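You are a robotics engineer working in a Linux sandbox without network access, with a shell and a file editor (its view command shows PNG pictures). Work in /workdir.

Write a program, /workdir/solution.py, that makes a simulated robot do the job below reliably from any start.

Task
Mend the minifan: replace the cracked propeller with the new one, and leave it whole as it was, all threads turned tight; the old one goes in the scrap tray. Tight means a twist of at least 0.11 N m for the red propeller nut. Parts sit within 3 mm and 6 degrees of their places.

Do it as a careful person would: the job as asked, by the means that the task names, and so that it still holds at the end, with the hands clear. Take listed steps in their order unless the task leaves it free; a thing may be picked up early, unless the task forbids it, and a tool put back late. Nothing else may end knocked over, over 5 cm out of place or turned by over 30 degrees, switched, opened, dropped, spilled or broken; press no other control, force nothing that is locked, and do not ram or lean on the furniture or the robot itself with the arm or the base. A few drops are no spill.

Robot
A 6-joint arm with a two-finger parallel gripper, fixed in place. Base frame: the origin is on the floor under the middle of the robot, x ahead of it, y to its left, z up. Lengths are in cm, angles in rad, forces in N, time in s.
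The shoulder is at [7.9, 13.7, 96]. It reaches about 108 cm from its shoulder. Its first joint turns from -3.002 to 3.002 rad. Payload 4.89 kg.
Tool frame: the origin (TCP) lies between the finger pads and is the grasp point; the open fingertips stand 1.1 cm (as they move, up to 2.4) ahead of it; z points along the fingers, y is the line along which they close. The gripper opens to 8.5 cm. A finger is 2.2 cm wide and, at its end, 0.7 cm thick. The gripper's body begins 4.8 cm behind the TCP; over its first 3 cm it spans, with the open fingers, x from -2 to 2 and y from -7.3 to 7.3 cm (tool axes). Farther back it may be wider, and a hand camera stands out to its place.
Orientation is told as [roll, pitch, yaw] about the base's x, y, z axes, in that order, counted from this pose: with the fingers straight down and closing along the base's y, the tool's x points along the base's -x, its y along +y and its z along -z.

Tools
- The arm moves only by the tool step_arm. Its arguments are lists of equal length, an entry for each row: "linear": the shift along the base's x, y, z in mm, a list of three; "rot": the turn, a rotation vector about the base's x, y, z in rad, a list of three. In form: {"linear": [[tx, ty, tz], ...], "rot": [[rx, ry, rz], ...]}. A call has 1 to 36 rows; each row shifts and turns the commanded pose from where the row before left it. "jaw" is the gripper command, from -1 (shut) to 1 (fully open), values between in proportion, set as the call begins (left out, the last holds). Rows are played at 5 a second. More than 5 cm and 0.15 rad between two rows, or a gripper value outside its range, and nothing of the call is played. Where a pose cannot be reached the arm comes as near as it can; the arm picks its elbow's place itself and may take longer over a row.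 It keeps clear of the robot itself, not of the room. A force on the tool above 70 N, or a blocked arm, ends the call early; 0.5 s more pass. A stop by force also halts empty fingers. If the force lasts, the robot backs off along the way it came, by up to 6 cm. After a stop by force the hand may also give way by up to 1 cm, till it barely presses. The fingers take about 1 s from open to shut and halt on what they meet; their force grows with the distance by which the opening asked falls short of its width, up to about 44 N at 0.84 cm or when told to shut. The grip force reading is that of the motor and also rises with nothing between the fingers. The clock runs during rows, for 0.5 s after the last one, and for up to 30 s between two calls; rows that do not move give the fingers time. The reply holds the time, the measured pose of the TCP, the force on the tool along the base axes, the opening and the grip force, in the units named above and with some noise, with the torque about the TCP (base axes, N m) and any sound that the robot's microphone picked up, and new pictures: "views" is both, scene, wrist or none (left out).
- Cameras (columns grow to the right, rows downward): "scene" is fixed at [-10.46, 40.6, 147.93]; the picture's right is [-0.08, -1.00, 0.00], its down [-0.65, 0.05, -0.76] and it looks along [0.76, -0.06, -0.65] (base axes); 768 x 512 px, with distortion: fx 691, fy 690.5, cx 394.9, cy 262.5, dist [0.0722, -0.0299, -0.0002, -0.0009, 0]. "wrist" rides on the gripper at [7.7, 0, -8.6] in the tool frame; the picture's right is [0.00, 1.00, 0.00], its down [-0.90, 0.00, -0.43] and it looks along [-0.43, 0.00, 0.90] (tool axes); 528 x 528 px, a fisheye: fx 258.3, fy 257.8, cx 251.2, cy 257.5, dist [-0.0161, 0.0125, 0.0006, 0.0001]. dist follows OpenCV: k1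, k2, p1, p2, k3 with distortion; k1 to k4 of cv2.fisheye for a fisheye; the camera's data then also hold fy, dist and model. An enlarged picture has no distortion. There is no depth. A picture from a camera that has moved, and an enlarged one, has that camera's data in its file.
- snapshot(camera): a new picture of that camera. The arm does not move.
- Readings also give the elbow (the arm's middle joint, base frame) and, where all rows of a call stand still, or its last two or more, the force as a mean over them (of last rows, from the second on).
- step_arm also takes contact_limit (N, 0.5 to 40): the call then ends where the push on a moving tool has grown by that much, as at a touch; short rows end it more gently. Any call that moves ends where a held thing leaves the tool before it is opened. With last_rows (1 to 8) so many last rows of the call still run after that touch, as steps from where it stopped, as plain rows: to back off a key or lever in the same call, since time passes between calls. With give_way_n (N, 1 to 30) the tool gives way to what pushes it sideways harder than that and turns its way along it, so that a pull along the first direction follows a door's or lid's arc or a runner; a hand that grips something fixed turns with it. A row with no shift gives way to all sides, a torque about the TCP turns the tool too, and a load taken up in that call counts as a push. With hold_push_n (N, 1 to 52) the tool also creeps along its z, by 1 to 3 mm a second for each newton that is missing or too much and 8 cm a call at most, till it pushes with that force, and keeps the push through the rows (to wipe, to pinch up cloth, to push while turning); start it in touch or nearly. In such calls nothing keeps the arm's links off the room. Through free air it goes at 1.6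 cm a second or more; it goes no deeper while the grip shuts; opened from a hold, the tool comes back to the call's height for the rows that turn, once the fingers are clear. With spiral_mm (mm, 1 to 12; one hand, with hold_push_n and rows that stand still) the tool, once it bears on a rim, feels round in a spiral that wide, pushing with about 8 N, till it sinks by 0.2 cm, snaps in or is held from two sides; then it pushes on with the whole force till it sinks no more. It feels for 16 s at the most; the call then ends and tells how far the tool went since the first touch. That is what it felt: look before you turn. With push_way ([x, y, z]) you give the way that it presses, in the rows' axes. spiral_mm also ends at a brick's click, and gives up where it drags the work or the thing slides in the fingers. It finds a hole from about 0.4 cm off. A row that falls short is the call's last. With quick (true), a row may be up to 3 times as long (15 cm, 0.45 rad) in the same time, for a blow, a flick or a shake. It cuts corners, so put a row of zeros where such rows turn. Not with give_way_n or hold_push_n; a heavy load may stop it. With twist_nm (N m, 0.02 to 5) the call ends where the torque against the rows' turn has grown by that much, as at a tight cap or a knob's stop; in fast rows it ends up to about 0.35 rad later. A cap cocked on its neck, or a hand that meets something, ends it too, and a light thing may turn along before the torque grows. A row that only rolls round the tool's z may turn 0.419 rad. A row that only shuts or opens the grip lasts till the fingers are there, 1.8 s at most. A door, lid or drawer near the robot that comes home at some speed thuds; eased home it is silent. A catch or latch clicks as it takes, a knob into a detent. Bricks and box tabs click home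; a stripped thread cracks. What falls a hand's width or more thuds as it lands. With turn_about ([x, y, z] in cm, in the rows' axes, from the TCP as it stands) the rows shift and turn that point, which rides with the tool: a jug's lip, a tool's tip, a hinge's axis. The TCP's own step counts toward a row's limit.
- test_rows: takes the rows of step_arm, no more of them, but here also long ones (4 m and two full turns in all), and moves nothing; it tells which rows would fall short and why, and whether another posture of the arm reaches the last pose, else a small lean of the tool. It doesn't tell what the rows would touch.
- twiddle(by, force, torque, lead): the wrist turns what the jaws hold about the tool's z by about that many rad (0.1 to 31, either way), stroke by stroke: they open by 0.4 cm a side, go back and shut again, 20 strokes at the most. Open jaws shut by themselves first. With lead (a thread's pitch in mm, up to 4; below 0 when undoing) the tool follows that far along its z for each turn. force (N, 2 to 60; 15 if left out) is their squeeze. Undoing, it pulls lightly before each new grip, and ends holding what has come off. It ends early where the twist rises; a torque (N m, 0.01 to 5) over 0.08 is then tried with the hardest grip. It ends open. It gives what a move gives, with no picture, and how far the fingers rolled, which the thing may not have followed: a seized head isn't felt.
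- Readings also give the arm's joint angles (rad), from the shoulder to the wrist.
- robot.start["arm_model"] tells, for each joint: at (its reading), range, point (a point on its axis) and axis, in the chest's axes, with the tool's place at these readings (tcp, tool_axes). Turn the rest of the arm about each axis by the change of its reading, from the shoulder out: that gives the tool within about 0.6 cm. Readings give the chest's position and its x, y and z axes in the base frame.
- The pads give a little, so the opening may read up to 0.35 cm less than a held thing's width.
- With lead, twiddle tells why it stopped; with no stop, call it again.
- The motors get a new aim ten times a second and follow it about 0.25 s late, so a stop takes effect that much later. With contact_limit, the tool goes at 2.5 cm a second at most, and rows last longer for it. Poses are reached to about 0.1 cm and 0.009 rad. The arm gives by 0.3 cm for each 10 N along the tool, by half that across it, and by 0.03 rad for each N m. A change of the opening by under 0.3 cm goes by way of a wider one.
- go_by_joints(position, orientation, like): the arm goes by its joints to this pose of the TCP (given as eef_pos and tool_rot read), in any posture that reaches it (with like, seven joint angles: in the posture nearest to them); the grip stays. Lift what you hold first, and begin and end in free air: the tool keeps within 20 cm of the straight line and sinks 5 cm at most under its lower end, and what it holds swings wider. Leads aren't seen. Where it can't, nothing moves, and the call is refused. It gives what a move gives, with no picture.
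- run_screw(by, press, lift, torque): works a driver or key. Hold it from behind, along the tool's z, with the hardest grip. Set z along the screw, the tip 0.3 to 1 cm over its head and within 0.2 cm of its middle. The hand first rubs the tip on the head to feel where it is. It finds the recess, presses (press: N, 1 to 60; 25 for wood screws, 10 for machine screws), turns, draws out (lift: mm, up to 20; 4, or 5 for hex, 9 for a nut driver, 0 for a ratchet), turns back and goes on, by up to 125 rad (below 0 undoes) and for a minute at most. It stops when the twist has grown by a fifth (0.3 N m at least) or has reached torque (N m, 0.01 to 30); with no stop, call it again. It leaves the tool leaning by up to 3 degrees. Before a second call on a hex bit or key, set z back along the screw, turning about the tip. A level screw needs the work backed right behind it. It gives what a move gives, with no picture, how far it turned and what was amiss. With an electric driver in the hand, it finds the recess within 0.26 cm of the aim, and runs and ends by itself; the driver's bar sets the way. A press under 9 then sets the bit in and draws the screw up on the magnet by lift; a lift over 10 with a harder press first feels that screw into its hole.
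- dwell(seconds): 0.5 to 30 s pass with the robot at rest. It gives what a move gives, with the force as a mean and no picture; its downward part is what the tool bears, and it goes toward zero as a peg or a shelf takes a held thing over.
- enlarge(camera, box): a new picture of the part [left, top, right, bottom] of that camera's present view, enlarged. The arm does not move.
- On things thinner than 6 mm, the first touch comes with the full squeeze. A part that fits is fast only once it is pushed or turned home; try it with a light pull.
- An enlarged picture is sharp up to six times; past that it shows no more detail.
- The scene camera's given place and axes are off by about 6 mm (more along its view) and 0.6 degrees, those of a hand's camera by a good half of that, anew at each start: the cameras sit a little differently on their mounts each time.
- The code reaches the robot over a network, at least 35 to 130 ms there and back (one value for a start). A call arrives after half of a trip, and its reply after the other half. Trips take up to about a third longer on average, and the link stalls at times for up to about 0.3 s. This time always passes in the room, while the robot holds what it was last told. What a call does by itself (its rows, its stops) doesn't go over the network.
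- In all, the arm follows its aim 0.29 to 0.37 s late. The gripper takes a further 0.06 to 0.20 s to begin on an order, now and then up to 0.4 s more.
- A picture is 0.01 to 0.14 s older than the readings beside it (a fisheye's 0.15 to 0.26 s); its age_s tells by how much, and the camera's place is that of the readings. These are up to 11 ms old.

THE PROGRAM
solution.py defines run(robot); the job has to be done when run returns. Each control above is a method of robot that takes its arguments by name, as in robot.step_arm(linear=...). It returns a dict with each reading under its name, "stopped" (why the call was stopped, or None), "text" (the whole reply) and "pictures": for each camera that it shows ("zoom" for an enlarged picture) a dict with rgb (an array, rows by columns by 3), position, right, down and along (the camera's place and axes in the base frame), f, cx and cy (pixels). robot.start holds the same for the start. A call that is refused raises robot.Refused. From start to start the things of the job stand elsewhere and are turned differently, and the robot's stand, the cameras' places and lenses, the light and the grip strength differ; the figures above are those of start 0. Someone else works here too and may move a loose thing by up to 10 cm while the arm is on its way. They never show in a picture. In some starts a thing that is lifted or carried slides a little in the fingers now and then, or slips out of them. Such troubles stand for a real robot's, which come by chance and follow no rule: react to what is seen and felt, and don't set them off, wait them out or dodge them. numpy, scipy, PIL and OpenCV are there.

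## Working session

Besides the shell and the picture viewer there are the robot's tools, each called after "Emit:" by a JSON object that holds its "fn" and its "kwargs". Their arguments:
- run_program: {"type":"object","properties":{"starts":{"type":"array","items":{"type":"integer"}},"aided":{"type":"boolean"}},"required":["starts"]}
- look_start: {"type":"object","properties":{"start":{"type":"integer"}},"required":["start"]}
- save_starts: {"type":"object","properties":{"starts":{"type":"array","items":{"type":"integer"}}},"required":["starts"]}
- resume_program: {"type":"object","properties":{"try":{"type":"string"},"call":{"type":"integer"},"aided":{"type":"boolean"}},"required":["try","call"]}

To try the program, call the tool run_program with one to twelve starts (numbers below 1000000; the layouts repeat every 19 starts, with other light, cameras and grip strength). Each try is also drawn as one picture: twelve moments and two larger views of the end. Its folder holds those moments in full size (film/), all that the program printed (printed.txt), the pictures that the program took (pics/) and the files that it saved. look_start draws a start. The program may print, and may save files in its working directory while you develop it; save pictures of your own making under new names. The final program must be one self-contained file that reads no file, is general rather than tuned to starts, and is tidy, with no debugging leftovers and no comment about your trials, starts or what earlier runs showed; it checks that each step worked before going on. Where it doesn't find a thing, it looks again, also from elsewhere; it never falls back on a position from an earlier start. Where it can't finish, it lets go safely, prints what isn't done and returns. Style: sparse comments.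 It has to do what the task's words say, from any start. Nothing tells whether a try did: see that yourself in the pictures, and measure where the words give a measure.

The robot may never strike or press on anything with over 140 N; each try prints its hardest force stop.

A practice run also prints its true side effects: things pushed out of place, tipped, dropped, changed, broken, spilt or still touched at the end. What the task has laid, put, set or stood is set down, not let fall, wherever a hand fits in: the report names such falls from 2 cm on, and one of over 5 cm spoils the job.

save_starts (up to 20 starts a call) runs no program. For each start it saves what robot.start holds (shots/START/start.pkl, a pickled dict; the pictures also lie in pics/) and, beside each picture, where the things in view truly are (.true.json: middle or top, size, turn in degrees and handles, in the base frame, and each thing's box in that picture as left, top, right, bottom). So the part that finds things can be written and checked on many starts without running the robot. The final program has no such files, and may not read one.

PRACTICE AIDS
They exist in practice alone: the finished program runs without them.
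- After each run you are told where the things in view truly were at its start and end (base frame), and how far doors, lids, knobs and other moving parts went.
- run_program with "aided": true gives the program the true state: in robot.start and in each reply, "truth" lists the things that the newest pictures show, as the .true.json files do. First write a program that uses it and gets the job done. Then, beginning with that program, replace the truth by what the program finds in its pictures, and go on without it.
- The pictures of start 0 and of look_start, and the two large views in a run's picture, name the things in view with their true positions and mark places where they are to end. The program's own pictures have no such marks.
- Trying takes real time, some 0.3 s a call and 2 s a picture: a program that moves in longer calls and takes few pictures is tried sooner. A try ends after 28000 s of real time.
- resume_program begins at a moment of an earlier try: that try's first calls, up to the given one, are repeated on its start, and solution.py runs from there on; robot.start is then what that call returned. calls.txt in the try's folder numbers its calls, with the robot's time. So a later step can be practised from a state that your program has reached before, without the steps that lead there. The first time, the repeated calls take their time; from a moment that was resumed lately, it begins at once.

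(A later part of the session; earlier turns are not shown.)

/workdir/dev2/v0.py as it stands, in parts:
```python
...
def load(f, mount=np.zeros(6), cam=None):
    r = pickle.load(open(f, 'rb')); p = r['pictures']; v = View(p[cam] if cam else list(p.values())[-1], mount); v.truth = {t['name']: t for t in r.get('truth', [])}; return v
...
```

```bash
cd /workdir; cat dev/a1.py
```

```text
import numpy as np, cv2, pickle
from scipy.spatial.transform import Rotation as Rot
U = np.array([1, -1, 0]) / 2 ** .5; V = np.array([1, 1, 0]) / 2 ** .5; Z = np.array([0, 0, 1.])
Y0 = np.pi / 4
SKIP = ('t','eef_pos','tool_rot','wrist_force','wrist_torque','width','grip_force','joint angles','elbow','chest position','chest axes','stopped')
def axes(c): return np.array([c['right'],c['down'],c['along']],float)
def project(c,P):
    q=(np.asarray(P,float)-np.asarray(c['position']))@axes(c).T
    x,y,z=q[...,0],q[...,1],q[...,2]
    r=np.hypot(x,y)+1e-12; th=np.arctan2(r,z); k=c['dist']
    t=th*(1+k[0]*th**2+k[1]*th**4+k[2]*th**6+k[3]*th**8); u,v=x/r*t,y/r*t
    return np.stack([c['cx']+c['f']*u,c['cy']+c.get('fy',c['f'])*v],-1)
def frame(r): return Rot.from_euler('xyz', r['tool_rot']).as_matrix() @ np.diag([-1., 1, -1])
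class Arm:
    def __init__(s, robot):
        s.r = robot; s.last = robot.start; s.n = 0
        c = robot.start['pictures']['wrist']; T = frame(s.last)
        s.cam = dict(c); s.cp = T.T @ (c['position'] - s.p); s.ca = axes(c) @ T
    @property
    def p(s): return np.array(s.last['eef_pos'], float)
    @property
    def R(s): return Rot.from_euler('xyz', s.last['tool_rot'])
    def show(s, tag=''):
        l = s.last
        print(tag, l['t'], l['eef_pos'], l['tool_rot'], 'F', l['wrist_force'], 'T', l['wrist_torque'], 'w', l['width'], 'g', l['grip_force'], (l['stopped'] or '')[:90], [x for x in l['text'].split('\n') if not x.split(':')[0] in SKIP and not x.startswith(('joints allow', 'stopped'))])
    def rows(s, d, w, n, still=0, tag='go', **kw):
        rows = [(np.asarray(d) * 10 / n, np.asarray(w) / n)] * n + [(np.zeros(3), np.zeros(3))] * still
        while rows:
            c, rows = rows[:36], rows[36:]
            s.last = s.r.step_arm(linear=[list(map(float, a)) for a, b in c], rot=[list(map(float, b)) for a, b in c], **kw)
            if s.last['stopped']: break
        s.show(tag)
        return s.last
    def go(s, p=None, rpy=None, step=4.5, rstep=0.14, **kw):
        p = s.p if p is None else np.array(p, float)
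        R = s.R if rpy is None else rpy if isinstance(rpy, Rot) else Rot.from_euler('xyz', [0, 0, rpy])
        d = p - s.p; w = (R * s.R.inv()).as_rotvec()
        return s.rows(d, w, int(max(1, np.ceil(np.linalg.norm(d) / step), np.ceil(np.linalg.norm(w) / rstep))), **kw)
    def exact(s, p, yaw):
        for i in range(4):
            s.go(p, yaw, still=1)
            if np.linalg.norm((p - s.p)[:2]) < 0.07: break
    def jaw(s, w):
        return s.rows(Z * 0, Z * 0, 1, tag='jaw', jaw=float(np.clip(w / 8.5 * 2 - 1, -1, 1)))
    def spin(s, a, dz=0., rate=0.4, **kw):
        return s.rows(Z * dz, frame(s.last)[:, 2] * -a, int(np.ceil(abs(a) / rate)), tag='spin', **kw)
    def keep(s, name, rep):
        s.n += 1
        pickle.dump(rep, open('%03d_%s.pkl' % (s.n, name), 'wb'))
        s.T = {t['name']: t for t in rep['truth']}
        print('PIC', s.n, name, [(k[:9], t.get('centre', t.get('top')), t.get('yaw'), t.get('tilt')) for k, t in s.T.items() if any(x in k for x in ('propeller', 'wire guard', 'desk minifan', 'scrap'))])
        return rep
    def snap(s, name, cam='wrist'): return s.keep(name, s.r.snapshot(camera=cam))
    def zoom(s, name, P, rad):
        T = frame(s.last); c = dict(s.cam); c['position'] = s.p + T @ s.cp
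        c['right'], c['down'], c['along'] = s.ca @ T.T
        u = project(c, P); h = float(np.clip(258 * rad / np.linalg.norm(P - c['position']) * 1.1, 44, 150))
        u = np.clip(u, h, 528 - h)
        return s.keep(name, s.r.enlarge(camera='wrist', box=[int(u[0] - h), int(u[1] - h), int(u[0] + h), int(u[1] + h)]))
    def above(s, P, h, yaw=Y0):
        s.go(P + Z * (h - 8.6) + 7.7 * np.array([np.cos(yaw), np.sin(yaw), 0]), yaw, still=2)
    def where(s, name):
        t = s.T[name]; c = np.array(t['centre'])
        if name.endswith(' propeller'):
            c = c - Rot.from_euler('z', t['yaw'] + 45, degrees=True).apply([-0.07, -0.37, 0])
        c[2] = t['foot_top_z'][1]
        return c

def pick(a, name, rad, opening, rise, safe, yaw=Y0, lift=True):
    for k in range(3):
        a.snap('ov')
        P = a.where(name)
        a.go(np.r_[a.p[:2], max(safe, a.p[2])])
        a.go(np.r_[P[:2], safe], Y0)
        a.above(P, 16)
        a.zoom('top_' + name.split()[0], P, rad)
        Q = a.where(name)
        if np.linalg.norm(Q - P) > 0.3:
            print('MOVED', name, P, Q); continue
        a.go(P + Z * (rise + 3.5), yaw, still=2, jaw=opening / 8.5 * 2 - 1)
        a.zoom('pre_' + name.split()[0], P, rad)
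        Q = a.where(name)
        if np.linalg.norm(Q - P) > 0.3:
            print('MOVED2', name, P, Q); continue
        a.go(P + Z * rise, yaw, contact_limit=8)
        a.exact(P + Z * rise, yaw)
        a.jaw(0)
        if a.last['width'] > 2: return P
        print('MISSED', name); a.jaw(opening)
    raise SystemError('no pick')

class Lost(Exception): pass
def held(a, tag, name):
    a.rows(Z * 0, Z * 0, 1)
    a.zoom('held_' + tag, a.p - Z, 3)
    if name in a.T: print('HELD', name, np.round(a.where(name) - a.p, 2), a.T[name]['yaw'], a.T[name]['tilt'])
    if a.last['width'] < 2:
        print('LOST', name); a.snap('lost', 'scene'); a.jaw(8.5); a.go(np.r_[a.p[:2], 97], still=3); a.snap('lost'); raise Lost()

def carry(a, name, z, xy, yaw=Y0):
    held(a, 'a_' + name.split()[0], name)
    a.go(np.r_[a.p[:2], z])
    if a.last['width'] > 2: a.go(np.r_[xy[:2], z], yaw)
    held(a, 'b_' + name.split()[0], name)

def setdown(a, name, floor, opening, lim=4):
    off = a.p[2] - a.T[name]['foot_top_z'][0]
    a.go(np.r_[a.p[:2], floor + off + 0.8])
    a.go(np.r_[a.p[:2], floor + off - 0.8], step=0.2, contact_limit=lim)
    a.jaw(opening)
    a.go(a.p + Z * 5)

def retry(f):
    for k in range(3):
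        try: return f()
        except Lost: pass

def run(robot):
    a = Arm(robot); a.keep('start', robot.start)
    G, N, O, W = 'small wire guard', 'red propeller nut', 'cracked propeller', 'new propeller'
    K = a.where(G); tray = np.array(a.T['scrap tray']['top'])
    a.go(np.r_[K[:2] - 4 * V[:2], 109], Y0, still=2); a.snap('overview')
    K = a.where(G)
    for i, (yaw, tilt, h, off) in enumerate([(0, 0, 24, 0), (0, 0, 14, 0), (1.3, 0, 14, 0), (1.3, 0.4, 15, 0), (0, 0.44, 15, 0), (-1.3, 0.4, 15, 0), (-1.3, 0, 14, 0), (0, 0, 13, 7.7)]):
        R = Rot.from_euler('z', Y0 + yaw) * Rot.from_euler('y', tilt)
        T = R.as_matrix() @ np.diag([-1., 1, -1])
        a.go(K + Z * h - T @ a.cp - off * V, R, still=2)
        a.zoom('cal', K, 3)
    def guard_off():
        P = pick(a, G, 3, 6.5, 1.0, 96)
        carry(a, G, 91.5, K - 23 * U - 2 * V)
        setdown(a, G, 72.9, 6.5)
    retry(guard_off)
    P = pick(a, N, 3, 4.2, 0.8, 93, lift=False)
    a.jaw(4.2)
    j1 = a.last['joint angles'][0]
    for k in range(12):
        a.spin(a.last['joint angles'][6] - 2.8)
        a.jaw(0)
        if k == 0:
            a.spin(0.4, rate=0.05); a.spin(5.2, 0.089)
        else: a.spin(5.6, 0.089)
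        z0 = a.p[2]
        a.rows(Z * 0.5, Z * 0, 5, tag='pull', contact_limit=3, still=3)
        if not a.last['stopped']: break
        a.rows(Z * (z0 - a.p[2]), Z * 0, 1, tag='back')
        a.jaw(4.2)
    a.go(a.p + Z * 1.5); a.spin(a.last['joint angles'][6])
    first = [True]
    def nut_off():
        if not first[0]: pick(a, N, 3, 4.2, 0.8, 93)
        first[0] = False
        carry(a, N, 88.5, K - 11 * U - 10 * V)
        setdown(a, N, 72.9, 4.2, 3)
    retry(nut_off)
    a.jaw(8.5); a.go(np.r_[a.p[:2], 100]); a.go(np.r_[tray[:2] - 10 * U[:2] - 4 * V[:2], 102], Y0, still=2); a.snap('trayview')
    def old_off():
        pick(a, O, 7, 4.8, 1.4, 93)
        a.go(a.p + Z * 3.5, step=0.5, contact_limit=10)
        carry(a, O, 89.5, np.array(a.T['scrap tray'].get('top', a.T['scrap tray'].get('centre'))) if 'scrap tray' in a.T else tray)
        a.snap('overtray')
        setdown(a, O, 73.3, 4.8, 3)
    retry(old_off)
    a.go(np.r_[a.p[:2], 93]); a.snap('afterdrop'); a.above(a.where('desk minifan'), 16); S = a.where('desk minifan'); a.zoom('shaft', S, 3); a.zoom('shaftwide', S, 10)
    def new_on():
        pick(a, W, 7, 4.8, 1.4, 93)
        carry(a, W, 89.5, S + 7.7 * V)
        a.zoom('shaft_held', S, 3); a.snap('shaft_heldw')
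        F = a.where('desk minifan'); off = a.where(W) - a.p
        a.exact(np.r_[F[:2] - off[:2], 88.3], Y0)
        a.zoom('aim', a.p - Z * 2, 3)
        a.go(a.p - Z * 4.5, step=0.3, contact_limit=7)
        held(a, 'c_new', W)
        a.jaw(4.8); a.go(a.p + Z * 6)
    retry(new_on)
    a.above(a.where('desk minifan'), 16); a.zoom('newseated', a.where(W), 3); a.zoom('newseatedw', a.where(W), 10)
    def nut_on():
        pick(a, N, 3, 4.2, 0.8, 93)
        carry(a, N, 89, a.where('desk minifan') if 'desk minifan' in a.T else S)
        F = a.where('desk minifan'); off = a.where(N) - a.p
        a.spin(a.last['joint angles'][6] + 2.8)
        held(a, 'c_red', N); off = a.where(N) - a.p
        a.exact(np.r_[F[:2] - off[:2], 87.4], a.last['tool_rot'][2])
        a.go(a.p - Z * 2, step=0.1, contact_limit=3)
        held(a, 'd_red', N)
    retry(nut_on)
    for k in range(10):
        if k:
            a.jaw(4.2); a.spin(a.last['joint angles'][6] + 2.8); a.jaw(0)
        a.spin(-5.6, -0.089, rate=0.4 if k < 5 else 0.16, twist_nm=0.1)
        if a.last['stopped']:
            a.zoom('stop', a.p - Z, 3)
            if a.where(N)[2] < 85.15: break
    for k in range(25):
        a.spin(-0.025, still=1)
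        if a.last['wrist_torque'][2] > 0.24: break
    a.jaw(4.2); a.go(a.p + Z * 6); a.spin(a.last['joint angles'][6])
    def guard_on():
        pick(a, G, 3, 6.5, 1.0, 93)
        carry(a, G, 91.5, S + 10 * V)
        a.snap('fan_held')
        F = a.where('desk minifan'); off = a.where(G) - a.p
        a.go(np.r_[F[:2], 91.5]); a.exact(np.r_[F[:2] - off[:2], 89.8], Y0)
        a.snap('guard_aim')
        a.go(a.p - Z * 2.4, step=0.15, contact_limit=12)
        a.snap('guard_seated')
        a.jaw(6.5); a.go(a.p + Z * 10)
    retry(guard_on)
    a.snap('end')
```

```bash
cd /workdir; cat dev2/old.py; cat dev2/t13.py; cat dev2/t10.py; ls runs/010_start1 | head -100; cat dev/lg.py dev/pm.py dev/mont.py
```

```text
from p1_vision import *
import pickle, glob, json
from v0 import mont
W={'small':4.4,'red':2.56,'cracked':3.35,'new':3.35}
def load(f,tuning,cam=None,width=8.5):
    r=pickle.load(open(f,'rb')); p=r['pictures'][cam] if cam else list(r['pictures'].values())[-1]
    v=View(p,tuning)
    if cam!='scene':
        a=np.radians(25.42); M=Pose([-7.72,0,8.74],np.array([[0,1,0],[np.cos(a),0,np.sin(a)],[np.sin(a),0,-np.cos(a)]]).T)
        v.hand=v.given@M.inverse(); v.width=width
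    v.truth={t['name']:t for t in r.get('truth',[])}; return v
NAMES={GUARD:'small wire guard',KNOB:'small wire guard',NUT:'red propeller nut',OLD:'cracked propeller',NEW:'new propeller',FAN:'desk minifan',TRAY:'scrap tray'}
def true(T,shape):
    t=T[NAMES[shape]]; y=np.radians(t['yaw']+45)
    if shape is TRAY: return Pose.of(np.r_[t.get('top',t.get('centre'))[:2],75.1],np.radians(t['yaw']))
    c=np.r_[t['centre'][:2],t['foot_top_z'][1]]
    if shape.period: c=c-turned(UP*y)@[-.07,-.37,0]
    return Pose.of(c,y)
def show(v,shape,pose,reach=.15):
    img=v.picture['rgb'].copy()
    for col,e in shape.edges:
        p,n,o,f,px=measure(v,col,e,pose,reach)
        for u,ok in zip(v.project(p),f&(abs(o)<.07+px)): cv2.circle(img,(int(u[0]*16),int(u[1]*16)),24,(0,255,0) if ok else (255,0,255),-1,cv2.LINE_AA,4)
    return img
def err(p,t,shape): return '%s tilt %.1f yaw %.1f'%((p.place-t.place).round(2),np.degrees(p.tilt),np.degrees(wrap(p.yaw-t.yaw,shape.period)) if shape.period else 0)
from t11 import *
import os
rng=np.random.default_rng(0); ims=[]
SH={'small':GUARD,'red':NUT,'cracked':OLD,'new':NEW}
for st in (1,2):
  for f in sorted(glob.glob(f'../runs/010_start{st}/*.pkl')):
    n=os.path.basename(f)[:-4]; key=n.split('_')[-1]
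    if key not in SH or 'top' in n: continue
    sh=SH[key]; held='held' in n; v=L(st,n,sh.width if held else sh.width+1.6); t=true(v.truth,sh)
    if (t.place-v.hand.place)[2]<-8: continue
    out=[]
    for k in range(3):
        d=rng.normal(0,.25,3)*([1,.1,1] if held else [1,1,0]); p0=Pose.of(t.place+v.hand.turn@d,t.yaw+rng.normal(0,.03))
        p,q=fit([v],sh,p0,[.4,.05,.4,.01,.1,.05] if held else [1,1,1e-3,1e-3,1e-3,.2],.9,v.hand.turn)
        out.append(p.place)
    print(st,n.ljust(20),err(p,t,sh),'q %.2f'%q,'scatter',np.std(out,0).max().round(3),v.hand.local(p.place).round(2),v.truth[NAMES[sh]]['tilt'])
    if 'held_b' in n: ims.append(show(v,sh,p))
mont(ims,'/tmp/m1.png',4,480)
from old import *
import time
for k in range(19):
    T={t['name']:t for t in json.load(open(f'../shots/{k}/pics/000_scene.true.json'))['things']}
    v=load(f'../shots/{k}/start.pkl',Tuning(np.zeros(6)),'scene'); t0=time.time()
    C=candidates([v],GUARD,np.array([30,0,0]),100,np.arange(45,111,3.),12)
    R=sorted([fit([v],GUARD,c,[5,5,5,1e-3,1e-3,1e-3],1.0) for c in C],key=lambda r:-r[1]); t=true(T,GUARD)
    print(k,round(time.time()-t0,1),[((r[0].place-t.place).round(1).tolist(),round(float(r[1]),2)) for r in R[:4]])
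001_start.pkl
002_overview.pkl
003_cal.pkl
004_cal.pkl
005_cal.pkl
006_cal.pkl
007_cal.pkl
008_cal.pkl
009_cal.pkl
010_cal.pkl
011_ov.pkl
012_top_small.pkl
013_pre_small.pkl
014_held_a_small.pkl
015_held_b_small.pkl
016_ov.pkl
017_top_red.pkl
018_pre_red.pkl
019_held_a_red.pkl
020_held_b_red.pkl
021_trayview.pkl
022_ov.pkl
023_top_cracked.pkl
024_pre_cracked.pkl
025_held_a_cracked.pkl
026_held_b_cracked.pkl
027_overtray.pkl
028_afterdrop.pkl
029_shaft.pkl
030_shaftwide.pkl
031_ov.pkl
032_top_new.pkl
033_pre_new.pkl
034_held_a_new.pkl
035_held_b_new.pkl
036_lost.pkl
037_lost.pkl
038_ov.pkl
039_top_new.pkl
040_pre_new.pkl
041_held_a_new.pkl
042_held_b_new.pkl
043_lost.pkl
044_lost.pkl
045_ov.pkl
046_top_new.pkl
047_pre_new.pkl
048_held_a_new.pkl
049_held_b_new.pkl
050_shaft_held.pkl
051_shaft_heldw.pkl
052_aim.pkl
053_held_c_new.pkl
054_newseated.pkl
055_newseatedw.pkl
056_ov.pkl
057_top_red.pkl
058_pre_red.pkl
059_held_a_red.pkl
060_held_b_red.pkl
061_held_c_red.pkl
062_held_d_red.pkl
063_stop.pkl
064_ov.pkl
065_top_small.pkl
066_pre_small.pkl
067_held_a_small.pkl
068_held_b_small.pkl
069_fan_held.pkl
070_guard_aim.pkl
071_guard_seated.pkl
072_end.pkl
calls.txt
film
film.png
pics
printed.txt
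solution.py
import sys,re
for l in open(sys.argv[1]):
    l=l.rstrip()
    if l.startswith('PIC'):
        l=re.sub(r"\('scrap tra'.*?\), ?",'',l).replace("'","").replace(', ',',')
    else:
        l=l.replace(', ',',').replace("the force on the tool changed by as much as was asked; the commanded po",'F').replace("'mean force: ",'m').replace("'stops so far: 1,the hardest at 70 N'",'')
    print(l[:230])
import sys,pickle,glob
from PIL import Image, ImageDraw
out=sys.argv[1]; cols=int(sys.argv[2]); size=int(sys.argv[3]); fs=sys.argv[4:]
W=Image.new('RGB',(size*cols,size*((len(fs)+cols-1)//cols)))
for k,f in enumerate(fs):
    p=list(pickle.load(open(f,'rb'))['pictures'].values())[-1]
    i=Image.fromarray(p['rgb']); i.thumbnail((size,size))
    W.paste(i,(size*(k%cols),size*(k//cols))); ImageDraw.Draw(W).text((size*(k%cols)+3,size*(k//cols)+3),f[-40:],fill=(255,255,0))
W.save(out)
import sys
from PIL import Image, ImageDraw
out=sys.argv[1]; cols=int(sys.argv[2]); fs=sys.argv[3:]
ims=[Image.open(f).convert('RGB') for f in fs]
w=max(i.width for i in ims); h=max(i.height for i in ims)
W=Image.new('RGB',(w*cols,h*((len(ims)+cols-1)//cols)))
for k,i in enumerate(ims):
    W.paste(i,(w*(k%cols),h*(k//cols))); ImageDraw.Draw(W).text((w*(k%cols)+3,h*(k//cols)+3),'/'.join(fs[k].split('/')[-3:]),fill=(255,255,0))
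W.save(out)
```

```bash
cd /workdir; cat shots/3/pics/000_scene.true.json | head -c 5000; echo; python -c "
import pickle
s=pickle.load(open('shots/3/start.pkl','rb'))
for k,v in s.items():
    if k!='pictures': print(k,v)
for k,v in s['pictures'].items():
    print(k,{a:b for a,b in v.items() if a!='rgb'})
"; cut -c1-260 runs/010_start2/printed.txt | sed -n 1,60p
```

```text
{"time_s": 0.0, "things": [{"name": "new propeller", "centre": [69.1, 51.1, 74.1], "size": [12.7, 12.5, 2.4], "yaw": 127.0, "tilt": 0, "foot_top_z": [72.9, 75.3], "box": [354, 346, 439, 401]}, {"name": "red propeller nut", "centre": [58.3, 71.1, 84.1], "size": [2.6, 2.6, 1.9], "yaw": -45.0, "tilt": 0, "foot_top_z": [83.1, 85.0], "box": [346, 234, 362, 245]}, {"name": "small wire guard", "centre": [58.3, 71.1, 85.0], "size": [17.0, 17.0, 4.4], "yaw": -45.0, "tilt": 0, "foot_top_z": [82.8, 87.2], "box": [302, 210, 405, 269]}, {"name": "cracked propeller", "centre": [58.3, 70.7, 81.9], "size": [12.7, 12.5, 2.4], "yaw": -45.0, "tilt": 0, "foot_top_z": [80.7, 83.1], "box": [315, 231, 391, 263]}, {"name": "scrap tray", "top": [84.5, 42.1, 73.3], "size": [15.9, 18.4], "yaw": -45.0}]}
stopped None
text t: 0.0
eef_pos: [52.94, 18.42, 104.58]
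tool_rot: [0.0, 0.0, 0.0]
wrist_force: [0.2, 0.0, -0.4]
wrist_torque: [-0.03, 0.01, 0.05]
width: 8.53
grip_force: 0.1
joint angles: [0.105, 0.016, 0.0, 1.806, 1.822, 1.571, 0.105]
elbow: [6.65, 0.8, 138.64]
chest position: [0.01, -0.02, 95.98]
chest axes: [[1.0, 0.0, 0.0], [0.0, 1.0, 0.0], [0.0, 0.0, 1.0]]
t 0.0
eef_pos [52.94, 18.42, 104.58]
tool_rot [0.0, 0.0, 0.0]
wrist_force [0.2, 0.0, -0.4]
wrist_torque [-0.03, 0.01, 0.05]
width 8.53
grip_force 0.1
joint angles [0.105, 0.016, 0.0, 1.806, 1.822, 1.571, 0.105]
elbow [6.65, 0.8, 138.64]
chest position [0.01, -0.02, 95.98]
chest axes [[1.0, 0.0, 0.0], [0.0, 1.0, 0.0], [0.0, 0.0, 1.0]]
arm_model {'at': [0.10489, 0.01501, 0.0, 1.80642, 1.82143, 1.5708, 0.10489], 'range': [[-2.96706, 2.96706], [-1.65806, 1.95477], [0.0, 0.0], [0.03491, 2.86234], [-1.15192, 4.76475], [-2.96706, 2.96706], [-3.05433, 3.05433]], 'point': [[6.0, 0.0, 0.0], [4.56, 13.72, 0.0], [4.56, 13.72, 0.0], [6.56, 0.76, 42.5], [44.33, 4.74, 32.77], [43.0, 17.37, 32.77], [52.94, 18.41, 22.77]], 'axis': [[0.0, 0.0, 1.0], [-0.1046, 0.9945, 0.0], [0.0, 0.0, 0.0], [-0.1046, 0.9945, 0.0], [0.1046, -0.9945, 0.0], [-0.9945, -0.1046, 0.0001], [-0.0001, 0.0, -1.0]], 'slides': [False, False, False, False, False, False, False], 'tcp': [52.94, 18.41, 8.57], 'tool_axes': [[-1.0, 0.0, 0.0001], [0.0, 1.0, 0.0], [-0.0001, 0.0, -1.0]]}
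scene {'position': array([ 82.65, -23.11, 139.  ]), 'right': array([0.9821, 0.1883, 0.    ]), 'down': array([ 0.0988, -0.5153, -0.8513]), 'along': array([-0.1603,  0.8361, -0.5247]), 'f': 670.5, 'cx': 394.9, 'cy': 262.5, 'fy': 670.1, 'dist': array([ 0.0722, -0.0299, -0.0002, -0.0009,  0.    ]), 'model': 'radial', 'age_s': 0.035}
wrist {'position': array([ 45.24,  18.39, 113.28]), 'right': array([1.1e-03, 1.0e+00, 3.0e-04]), 'down': array([ 0.9029, -0.0012,  0.4298]), 'along': array([ 4.298e-01, -2.000e-04, -9.029e-01]), 'f': 258.3, 'cx': 251.2, 'cy': 257.5, 'fy': 257.8, 'dist': array([-0.0161,  0.0125,  0.0006,  0.0001]), 'model': 'fisheye', 'age_s': 0.179}
PIC 1 start [('new prope', [67.7, 43.3, 74.1], 141.0, 0), ('red prope', [58.3, 64.0, 84.1], -45.0, 0), ('small wir', [58.3, 64.0, 85.0], -45.0, 0), ('cracked p', [58.3, 63.6, 81.9], -45.0, 0), ('scrap tra', [84.5, 35.0, 73.3], -45.0, None)]
go 2.9 [55.46, 61.37, 108.81] [0.002, 0.002, 0.785] F [-0.3, -0.7, 1.0] T [0.0, -0.01, -0.02] w 8.51 g 0.2  ['mean force: [0.2, -0.32, 0.61]']
PIC 2 overview [('new prope', [67.7, 43.3, 74.1], 141.0, 0), ('red prope', [58.3, 64.0, 84.1], -45.0, 0), ('small wir', [58.3, 64.0, 85.0], -45.0, 0), ('cracked p', [58.3, 63.6, 81.9], -45.0, 0), ('scrap tra', [84.5, 35.0, 73.3], -45.0, None), ('desk mini', [5
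go 4.1 [60.74, 66.33, 104.81] [0.0, -0.007, 0.786] F [1.1, -0.2, -0.1] T [-0.01, 0.0, 0.0] w 8.51 g 0.0  ['out of reach, approached as far as the arm can: row 2 (row 2: joint 3 at its end (1 is at the shoulder); short by 0.6 cm and 0.0 rad)']
PIC 3 cal [('new prope', [67.7, 43.3, 74.1], 141.0, 0), ('red prope', [58.3, 64.0, 84.1], -45.0, 0), ('small wir', [58.3, 64.0, 85.0], -45.0, 0), ('cracked p', [58.3, 63.6, 81.9], -45.0, 0), ('scrap tra', [84.5, 35.0, 73.3], -45.0, None), ('desk mini', [58.3, 
go 6.0 [63.77, 69.23, 92.24] [0.0, -0.003, 0.786] F [0.4, 0.0, 0.6] T [-0.03, 0.05, 0.02] w 8.51 g 0.1  ['mean force: [0.24, 0.22, -0.1]']
PIC 4 cal [('new prope', [67.7, 43.3, 74.1], 141.0, 0), ('red prope', [58.3, 64.0, 84.1], -45.0, 0), ('small wir', [58.3, 64.0, 85.0], -45.0, 0), ('cracked p', [58.3, 63.6, 81.9], -45.0, 0), ('scrap tra', [84.5, 35.0, 74.0], -45.0, 0), ('desk mini', [58.3, 64.
go 9.2 [54.06, 70.93, 92.75] [-0.002, 0.003, 2.086] F [-0.7, -0.4, 0.5] T [0.02, -0.02, 0.02] w 8.51 g 0.1  ['mean force: [-0.18, 0.48, 0.04]']
PIC 5 cal [('new prope', [67.7, 43.3, 74.1], 141.0, 0), ('red prope', [58.3, 64.0, 84.1], -45.0, 0), ('small wir', [58.3, 64.0, 85.0], -45.0, 0), ('cracked p', [58.3, 63.6, 81.9], -45.0, 0), ('scrap tra', [84.5, 35.0, 73.3], -45.0, None), ('desk mini', [58.3, 
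go 10.9 [56.65, 67.16, 91.04] [0.002, 0.399, 2.084] F [-1.3, 0.0, 0.3] T [-0.02, -0.03, 0.03] w 8.51 g 0.0  ['mean force: [0.28, -0.71, 0.15]']
PIC 6 cal [('new prope', [67.7, 43.3, 74.1], 141.0, 0), ('red prope', [58.3, 64.0, 84.1], -45.0, 0), ('small wir', [58.3, 64.0, 85.0], -45.0, 0), ('cracked p', [58.3, 63.6, 81.9], -45.0, 0), ('scrap tra', [84.5, 35.0, 73.3], -45.0, None), ('desk mini', [58.3, 
go 12.1 [57.19, 66.94, 91.06] [0.0, 0.405, 1.875] F [0.3, -0.5, 0.2] T [0.0, -0.02, 0.01] w 8.51 g 0.0  ['out of reach, approached as far as the arm can: row 2 (row 2: joint 3 at its end (1 is at the shoulder); short by 0.2 cm and 0.052 rad)']
PIC 7 cal [('new prope', [67.7, 43.3, 74.1], 141.0, 0), ('red prope', [58.3, 64.0, 84.1], -45.0, 0), ('small wir', [58.3, 64.0, 85.0], -45.0, 0), ('cracked p', [58.3, 63.6, 81.9], -45.0, 0), ('scrap tra', [84.5, 35.0, 73.3], -45.0, None), ('desk mini', [58.3, 
go 13.1 [57.16, 66.73, 91.07] [-0.002, 0.403, 1.843] F [0.0, 0.1, 0.0] T [0.01, 0.0, -0.01] w 8.51 g 0.1  ['out of reach, approached as far as the arm can: row 1 (row 1: joint 3 at its end (1 is at the shoulder); short by 0.3 cm and 0.105 rad)']
PIC 8 cal [('new prope', [67.7, 43.3, 74.1], 141.0, 0), ('red prope', [58.3, 64.0, 84.1], -45.0, 0), ('small wir', [58.3, 64.0, 85.0], -45.0, 0), ('cracked p', [58.3, 63.6, 81.9], -45.0, 0), ('scrap tra', [84.5, 35.0, 73.3], -45.0, None), ('desk mini', [58.3, 
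go 14.2 [57.66, 65.94, 91.21] [-0.051, 0.375, 1.62] F [-0.3, 1.0, -0.4] T [-0.01, 0.01, -0.01] w 8.51 g 0.3  ['out of reach, approached as far as the arm can: row 2 (row 2: joint 3 at its end (1 is at the shoulder); short by 0.4 cm and 0.07 rad)']
PIC 9 cal [('new prope', [67.7, 43.3, 74.1], 141.0, 0), ('red prope', [58.3, 64.0, 84.1], -45.0, 0), ('small wir', [58.3, 64.0, 85.0], -45.0, 0), ('cracked p', [58.3, 63.6, 81.9], -45.0, 0), ('scrap tra', [84.5, 35.0, 74.0], -45.0, 0), ('desk mini', [58.3, 64.
go 16.8 [58.26, 63.98, 91.35] [0.0, 0.007, 0.785] F [-0.1, 1.1, 0.4] T [-0.02, 0.01, -0.02] w 8.51 g 0.1  ['mean force: [0.14, 0.42, 0.4]']
PIC 10 cal [('new prope', [67.7, 43.3, 74.1], 141.0, 0), ('red prope', [58.3, 64.0, 84.1], -45.0, 0), ('small wir', [58.3, 64.0, 85.0], -45.0, 0), ('cracked p', [58.3, 63.6, 81.9], -45.0, 0), ('scrap tra', [84.5, 35.0, 74.0], -45.0, 0), ('desk mini', [58.3, 64
PIC 11 ov [('new prope', [67.7, 43.3, 74.1], 141.0, 0), ('red prope', [58.3, 64.0, 84.1], -45.0, 0), ('small wir', [58.3, 64.0, 85.0], -45.0, 0), ('cracked p', [58.3, 63.6, 81.9], -45.0, 0), ('scrap tra', [84.5, 35.0, 74.0], -45.0, 0), ('desk mini', [58.3, 64.
go 18.0 [58.29, 63.85, 95.84] [0.0, 0.005, 0.786] F [-0.4, 0.1, -0.9] T [0.01, 0.04, 0.01] w 8.51 g 0.0  []
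go 18.9 [58.35, 63.98, 96.0] [-0.004, -0.003, 0.785] F [-0.5, -0.5, 0.6] T [-0.02, 0.01, 0.01] w 8.51 g 0.0  []
go 20.2 [63.07, 69.01, 94.83] [0.005, -0.007, 0.785] F [0.3, -0.1, 0.2] T [-0.01, 0.04, -0.01] w 8.51 g 0.2  ['out of reach, approached as far as the arm can: row 2 (row 2: joint 3 at its end (1 is at the shoulder); short by 1.2 cm and 0.0 rad)']
PIC 12 top_small [('new prope', [67.7, 43.3, 74.1], 141.0, 0), ('red prope', [58.3, 64.0, 84.1], -45.0, 0), ('small wir', [58.3, 64.0, 85.0], -45.0, 0), ('cracked p', [58.3, 63.6, 81.9], -45.0, 0), ('scrap tra', [84.5, 35.0, 73.3], -45.0, None), ('desk mini', 
go 22.0 [58.37, 63.88, 91.76] [0.0, 0.002, 0.786] F [0.7, 0.2, 0.4] T [0.03, -0.01, -0.01] w 6.52 g 0.1  ['mean force: [0.06, -0.41, -0.49]']
PIC 13 pre_small [('new prope', [67.7, 43.3, 74.1], 141.0, 0), ('red prope', [58.3, 64.0, 84.1], -45.0, 0), ('small wir', [58.3, 64.0, 85.0], -45.0, 0), ('cracked p', [58.3, 63.6, 81.9], -45.0, 0), ('scrap tra', [84.5, 35.0, 74.0], -45.0, 0), ('desk mini', [58
go 24.2 [58.22, 63.95, 88.23] [0.0, 0.003, 0.786] F [0.2, 0.2, -0.7] T [0.0, 0.0, -0.02] w 6.52 g 0.0  []
go 25.3 [58.17, 64.04, 88.13] [0.0, 0.003, 0.786] F [-0.5, 0.7, 0.4] T [0.01, -0.01, 0.03] w 6.52 g 0.1  []
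go 26.4 [58.36, 63.89, 88.28] [-0.004, -0.005, 0.785] F [0.3, -0.7, -0.6] T [0.01, -0.01, 0.0] w 6.52 g 0.0  []
go 27.5 [58.31, 63.96, 88.16] [0.009, 0.0, 0.786] F [0.3, -0.1, 0.0] T [0.03, 0.02, -0.05] w 6.52 g 0.1  []
jaw 29.5 [58.32, 63.97, 88.18] [0.007, 0.0, 0.786] F [0.9, -2.2, -0.2] T [0.01, 0.03, 0.02] w 4.39 g 25.6  ['mean force: [0.08, -1.54, -0.06]']
go 30.4 [58.32, 63.97, 88.18] [0.007, 0.0, 0.786] F [-0.2, -2.4, -0.1] T [0.01, 0.04, 0.0] w 4.39 g 25.7  ['mean force: [0.23, -2.49, 0.35]']
PIC 14 held_a_small [('new prope', [67.7, 43.3, 74.1], 141.0, 0), ('red prope', [58.3, 64.0, 84.1], -45.0, 0), ('small wir', [58.3, 64.0, 85.0], -45.0, 0), ('cracked p', [58.3, 63.6, 81.9], -45.0, 0), ('scrap tra', [84.5, 35.0, 74.0], -45.0, 0), ('desk mini', 
HELD small wire guard [-0.02  0.03 -0.98] -45.0 0
go 31.4 [58.34, 63.87, 91.44] [0.007, 0.0, 0.786] F [0.1, -0.8, -0.6] T [0.02, 0.02, 0.03] w 4.39 g 25.1  ['heard: pop']
go 33.4 [40.38, 78.96, 91.45] [-0.002, -0.002, 0.784] F [0.3, -0.3, -1.6] T [0.0, -0.01, 0.0] w 4.39 g 26.3  []
go 34.3 [40.4, 78.96, 91.41] [-0.002, -0.002, 0.782] F [-0.6, -0.1, -0.7] T [0.02, -0.02, 0.01] w 4.39 g 25.9  ['mean force: [-0.14, 0.1, -0.58]']
PIC 15 held_b_small [('new prope', [67.7, 43.3, 74.1], 141.0, 0), ('red prope', [58.3, 64.0, 84.1], -45.0, 0), ('small wir', [40.4, 79.0, 88.2], -45.0, 1), ('cracked p', [58.3, 63.6, 81.9], -45.0, 0), ('scrap tra', [84.5, 35.0, 73.3], -45.0, None), ('desk mini
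HELD small wire guard [ 0.    0.04 -0.91] -45.0 1
go 35.6 [40.49, 79.07, 79.01] [-0.002, -0.001, 0.784] F [0.4, -0.5, -0.9] T [0.03, -0.02, 0.0] w 4.39 g 25.8  []
go 37.9 [40.53, 78.98, 78.31] [0.005, 0.0, 0.786] F [0.2, -0.1, 0.4] T [0.0, 0.05, 0.0] w 4.39 g 25.9 stopped in row 8: the force on the tool changed by as much as was asked; the commanded pos []
jaw 39.2 [40.43, 78.95, 78.3] [-0.004, 0.004, 0.785] F [0.3, 0.3, -0.2] T [0.01, -0.01, -0.01] w 6.47 g 0.0  ['mean force: [-0.01, -0.02, -0.25]']
go 40.3 [40.4, 78.96, 83.13] [-0.004, 0.002, 0.785] F [0.1, -0.9, -0.4] T [-0.02, 0.01, -0.04] w 6.47 g 0.1  []
PIC 16 ov [('new prope', [67.7, 43.3, 74.1], 141.0, 0), ('red prope', [58.3, 64.0, 84.1], -45.0, 0), ('small wir', [40.5, 79.0, 75.1], -45.0, 0), ('cracked p', [58.3, 63.6, 81.9], -45.0, 0), ('scrap tra', [84.5, 35.0, 73.3], -45.0, None), ('desk mini', [58.3, 
go 41.6 [40.27, 79.14, 93.15] [-0.004, 0.002, 0.785] F [-0.1, 0.3, 0.3] T [-0.01, -0.01, -0.04] w 6.47 g 0.1  []
go 43.5 [58.36, 64.6, 93.07] [0.002, -0.003, 0.785] F [0.3, -0.7, 0.5] T [0.0, 0.04, 0.02] w 6.47 g 0.2  []
go 45.0 [63.72, 68.84, 92.05] [0.0, -0.003, 0.785] F [0.3, -0.5, 0.5] T [0.01, -0.04, 0.01] w 6.47 g 0.0  ['mean force: [-0.2, -0.14, 0.57]']
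PIC 17 top_red [('new prope', [67.7, 43.3, 74.1], 141.0, 0), ('red prope', [58.3, 64.0, 84.1], -45.0, 0), ('small wir', [40.5, 79.0, 75.1], -45.0, 0), ('cracked p', [58.3, 63.6, 81.9], -45.0, 0), ('scrap tra', [84.5, 35.0, 74.0], -45.0, 0), ('desk mini', [58.3
go 46.6 [58.4, 63.75, 89.32] [0.0, 0.003, 0.785] F [-0.4, 0.0, -0.3] T [-0.03, 0.02, 0.0] w 4.17 g 0.1  ['mean force: [-0.35, -0.43, -0.67]']
PIC 18 pre_red [('new prope', [67.7, 43.3, 74.1], 141.0, 0), ('red prope', [58.3, 64.0, 84.1], -45.0, 0), ('small wir', [40.5, 79.0, 75.1], -45.0, 0), ('cracked p', [58.3, 63.6, 81.9], -45.0, 0), ('scrap tra', [84.5, 35.0, 74.0], -45.0, 0), ('desk mini', [58.3
go 48.8 [58.39, 64.13, 86.02] [0.0, 0.003, 0.785] F [0.5, 0.7, -0.2] T [0.0, 0.04, 0.0] w 4.17 g 0.1  []
go 49.9 [58.34, 64.0, 85.85] [-0.003, -0.005, 0.785] F [0.0, 1.4, -0.3] T [-0.02, -0.01, 0.0] w 4.17 g 0.0  []
jaw 51.1 [58.29, 63.97, 85.9] [-0.003, -0.005, 0.784] F [1.2, 0.4, 0.4] T [-0.02, -0.03, -0.03] w 2.59 g 26.2  ['mean force: [0.23, 0.16, 0.25]']
jaw 52.4 [58.29, 63.97, 85.77] [-0.003, -0.005, 0.784] F [0.9, 0.1, 0.0] T [0.0, 0.02, 0.02] w 4.21 g 0.0  ['mean force: [0.36, 0.04, 0.24]']
spin 54.7 [58.29, 63.97, 85.77] [0.004, 0.007, -2.081] F [-0.2, -0.3, -0.4] T [0.02, 0.02, 0.02] w 4.21 g 0.1  []
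jaw 56.0 [58.3, 63.97, 85.79] [0.004, 0.007, -2.081] F [0.9, -0.4, -0.4] T [0.0, -0.01, -0.02] w 2.55 g 25.8  ['mean force: [0.31, -0.12, 0.38]']
spin 58.2 [58.31, 63.97, 85.79] [0.007, 0.007, -1.681] F [-0.3, -3.4, 1.4] T [-0.05, 0.01, -0.06] w 2.55 g 25.8  []
spin 61.5 [58.3, 64.02, 85.88] [-0.004, 0.007, -2.761] F [2.4, 0.0, -2.7] T [0.01, -0.01, 0.0] w 2.55 g 25.7  []
pull 63.0 [58.25, 64.01, 85.88] [-0.004, 0.007, -2.761] F [0.2, -0.4, -0.7] T [-0.05, -0.01, -0.03] w 2.55 g 25.4 stopped in row 5: the force on the tool changed by as much as was asked; the commanded pos []
back 63.9 [58.25, 64.01, 85.88] [-0.004, 0.007, -2.761] F [0.0, -1.3, -0.9] T [-0.03, 0.03, 0.05] w 2.55 g 25.5  ['mean force: [-0.13, -0.54, -1.24]']
```

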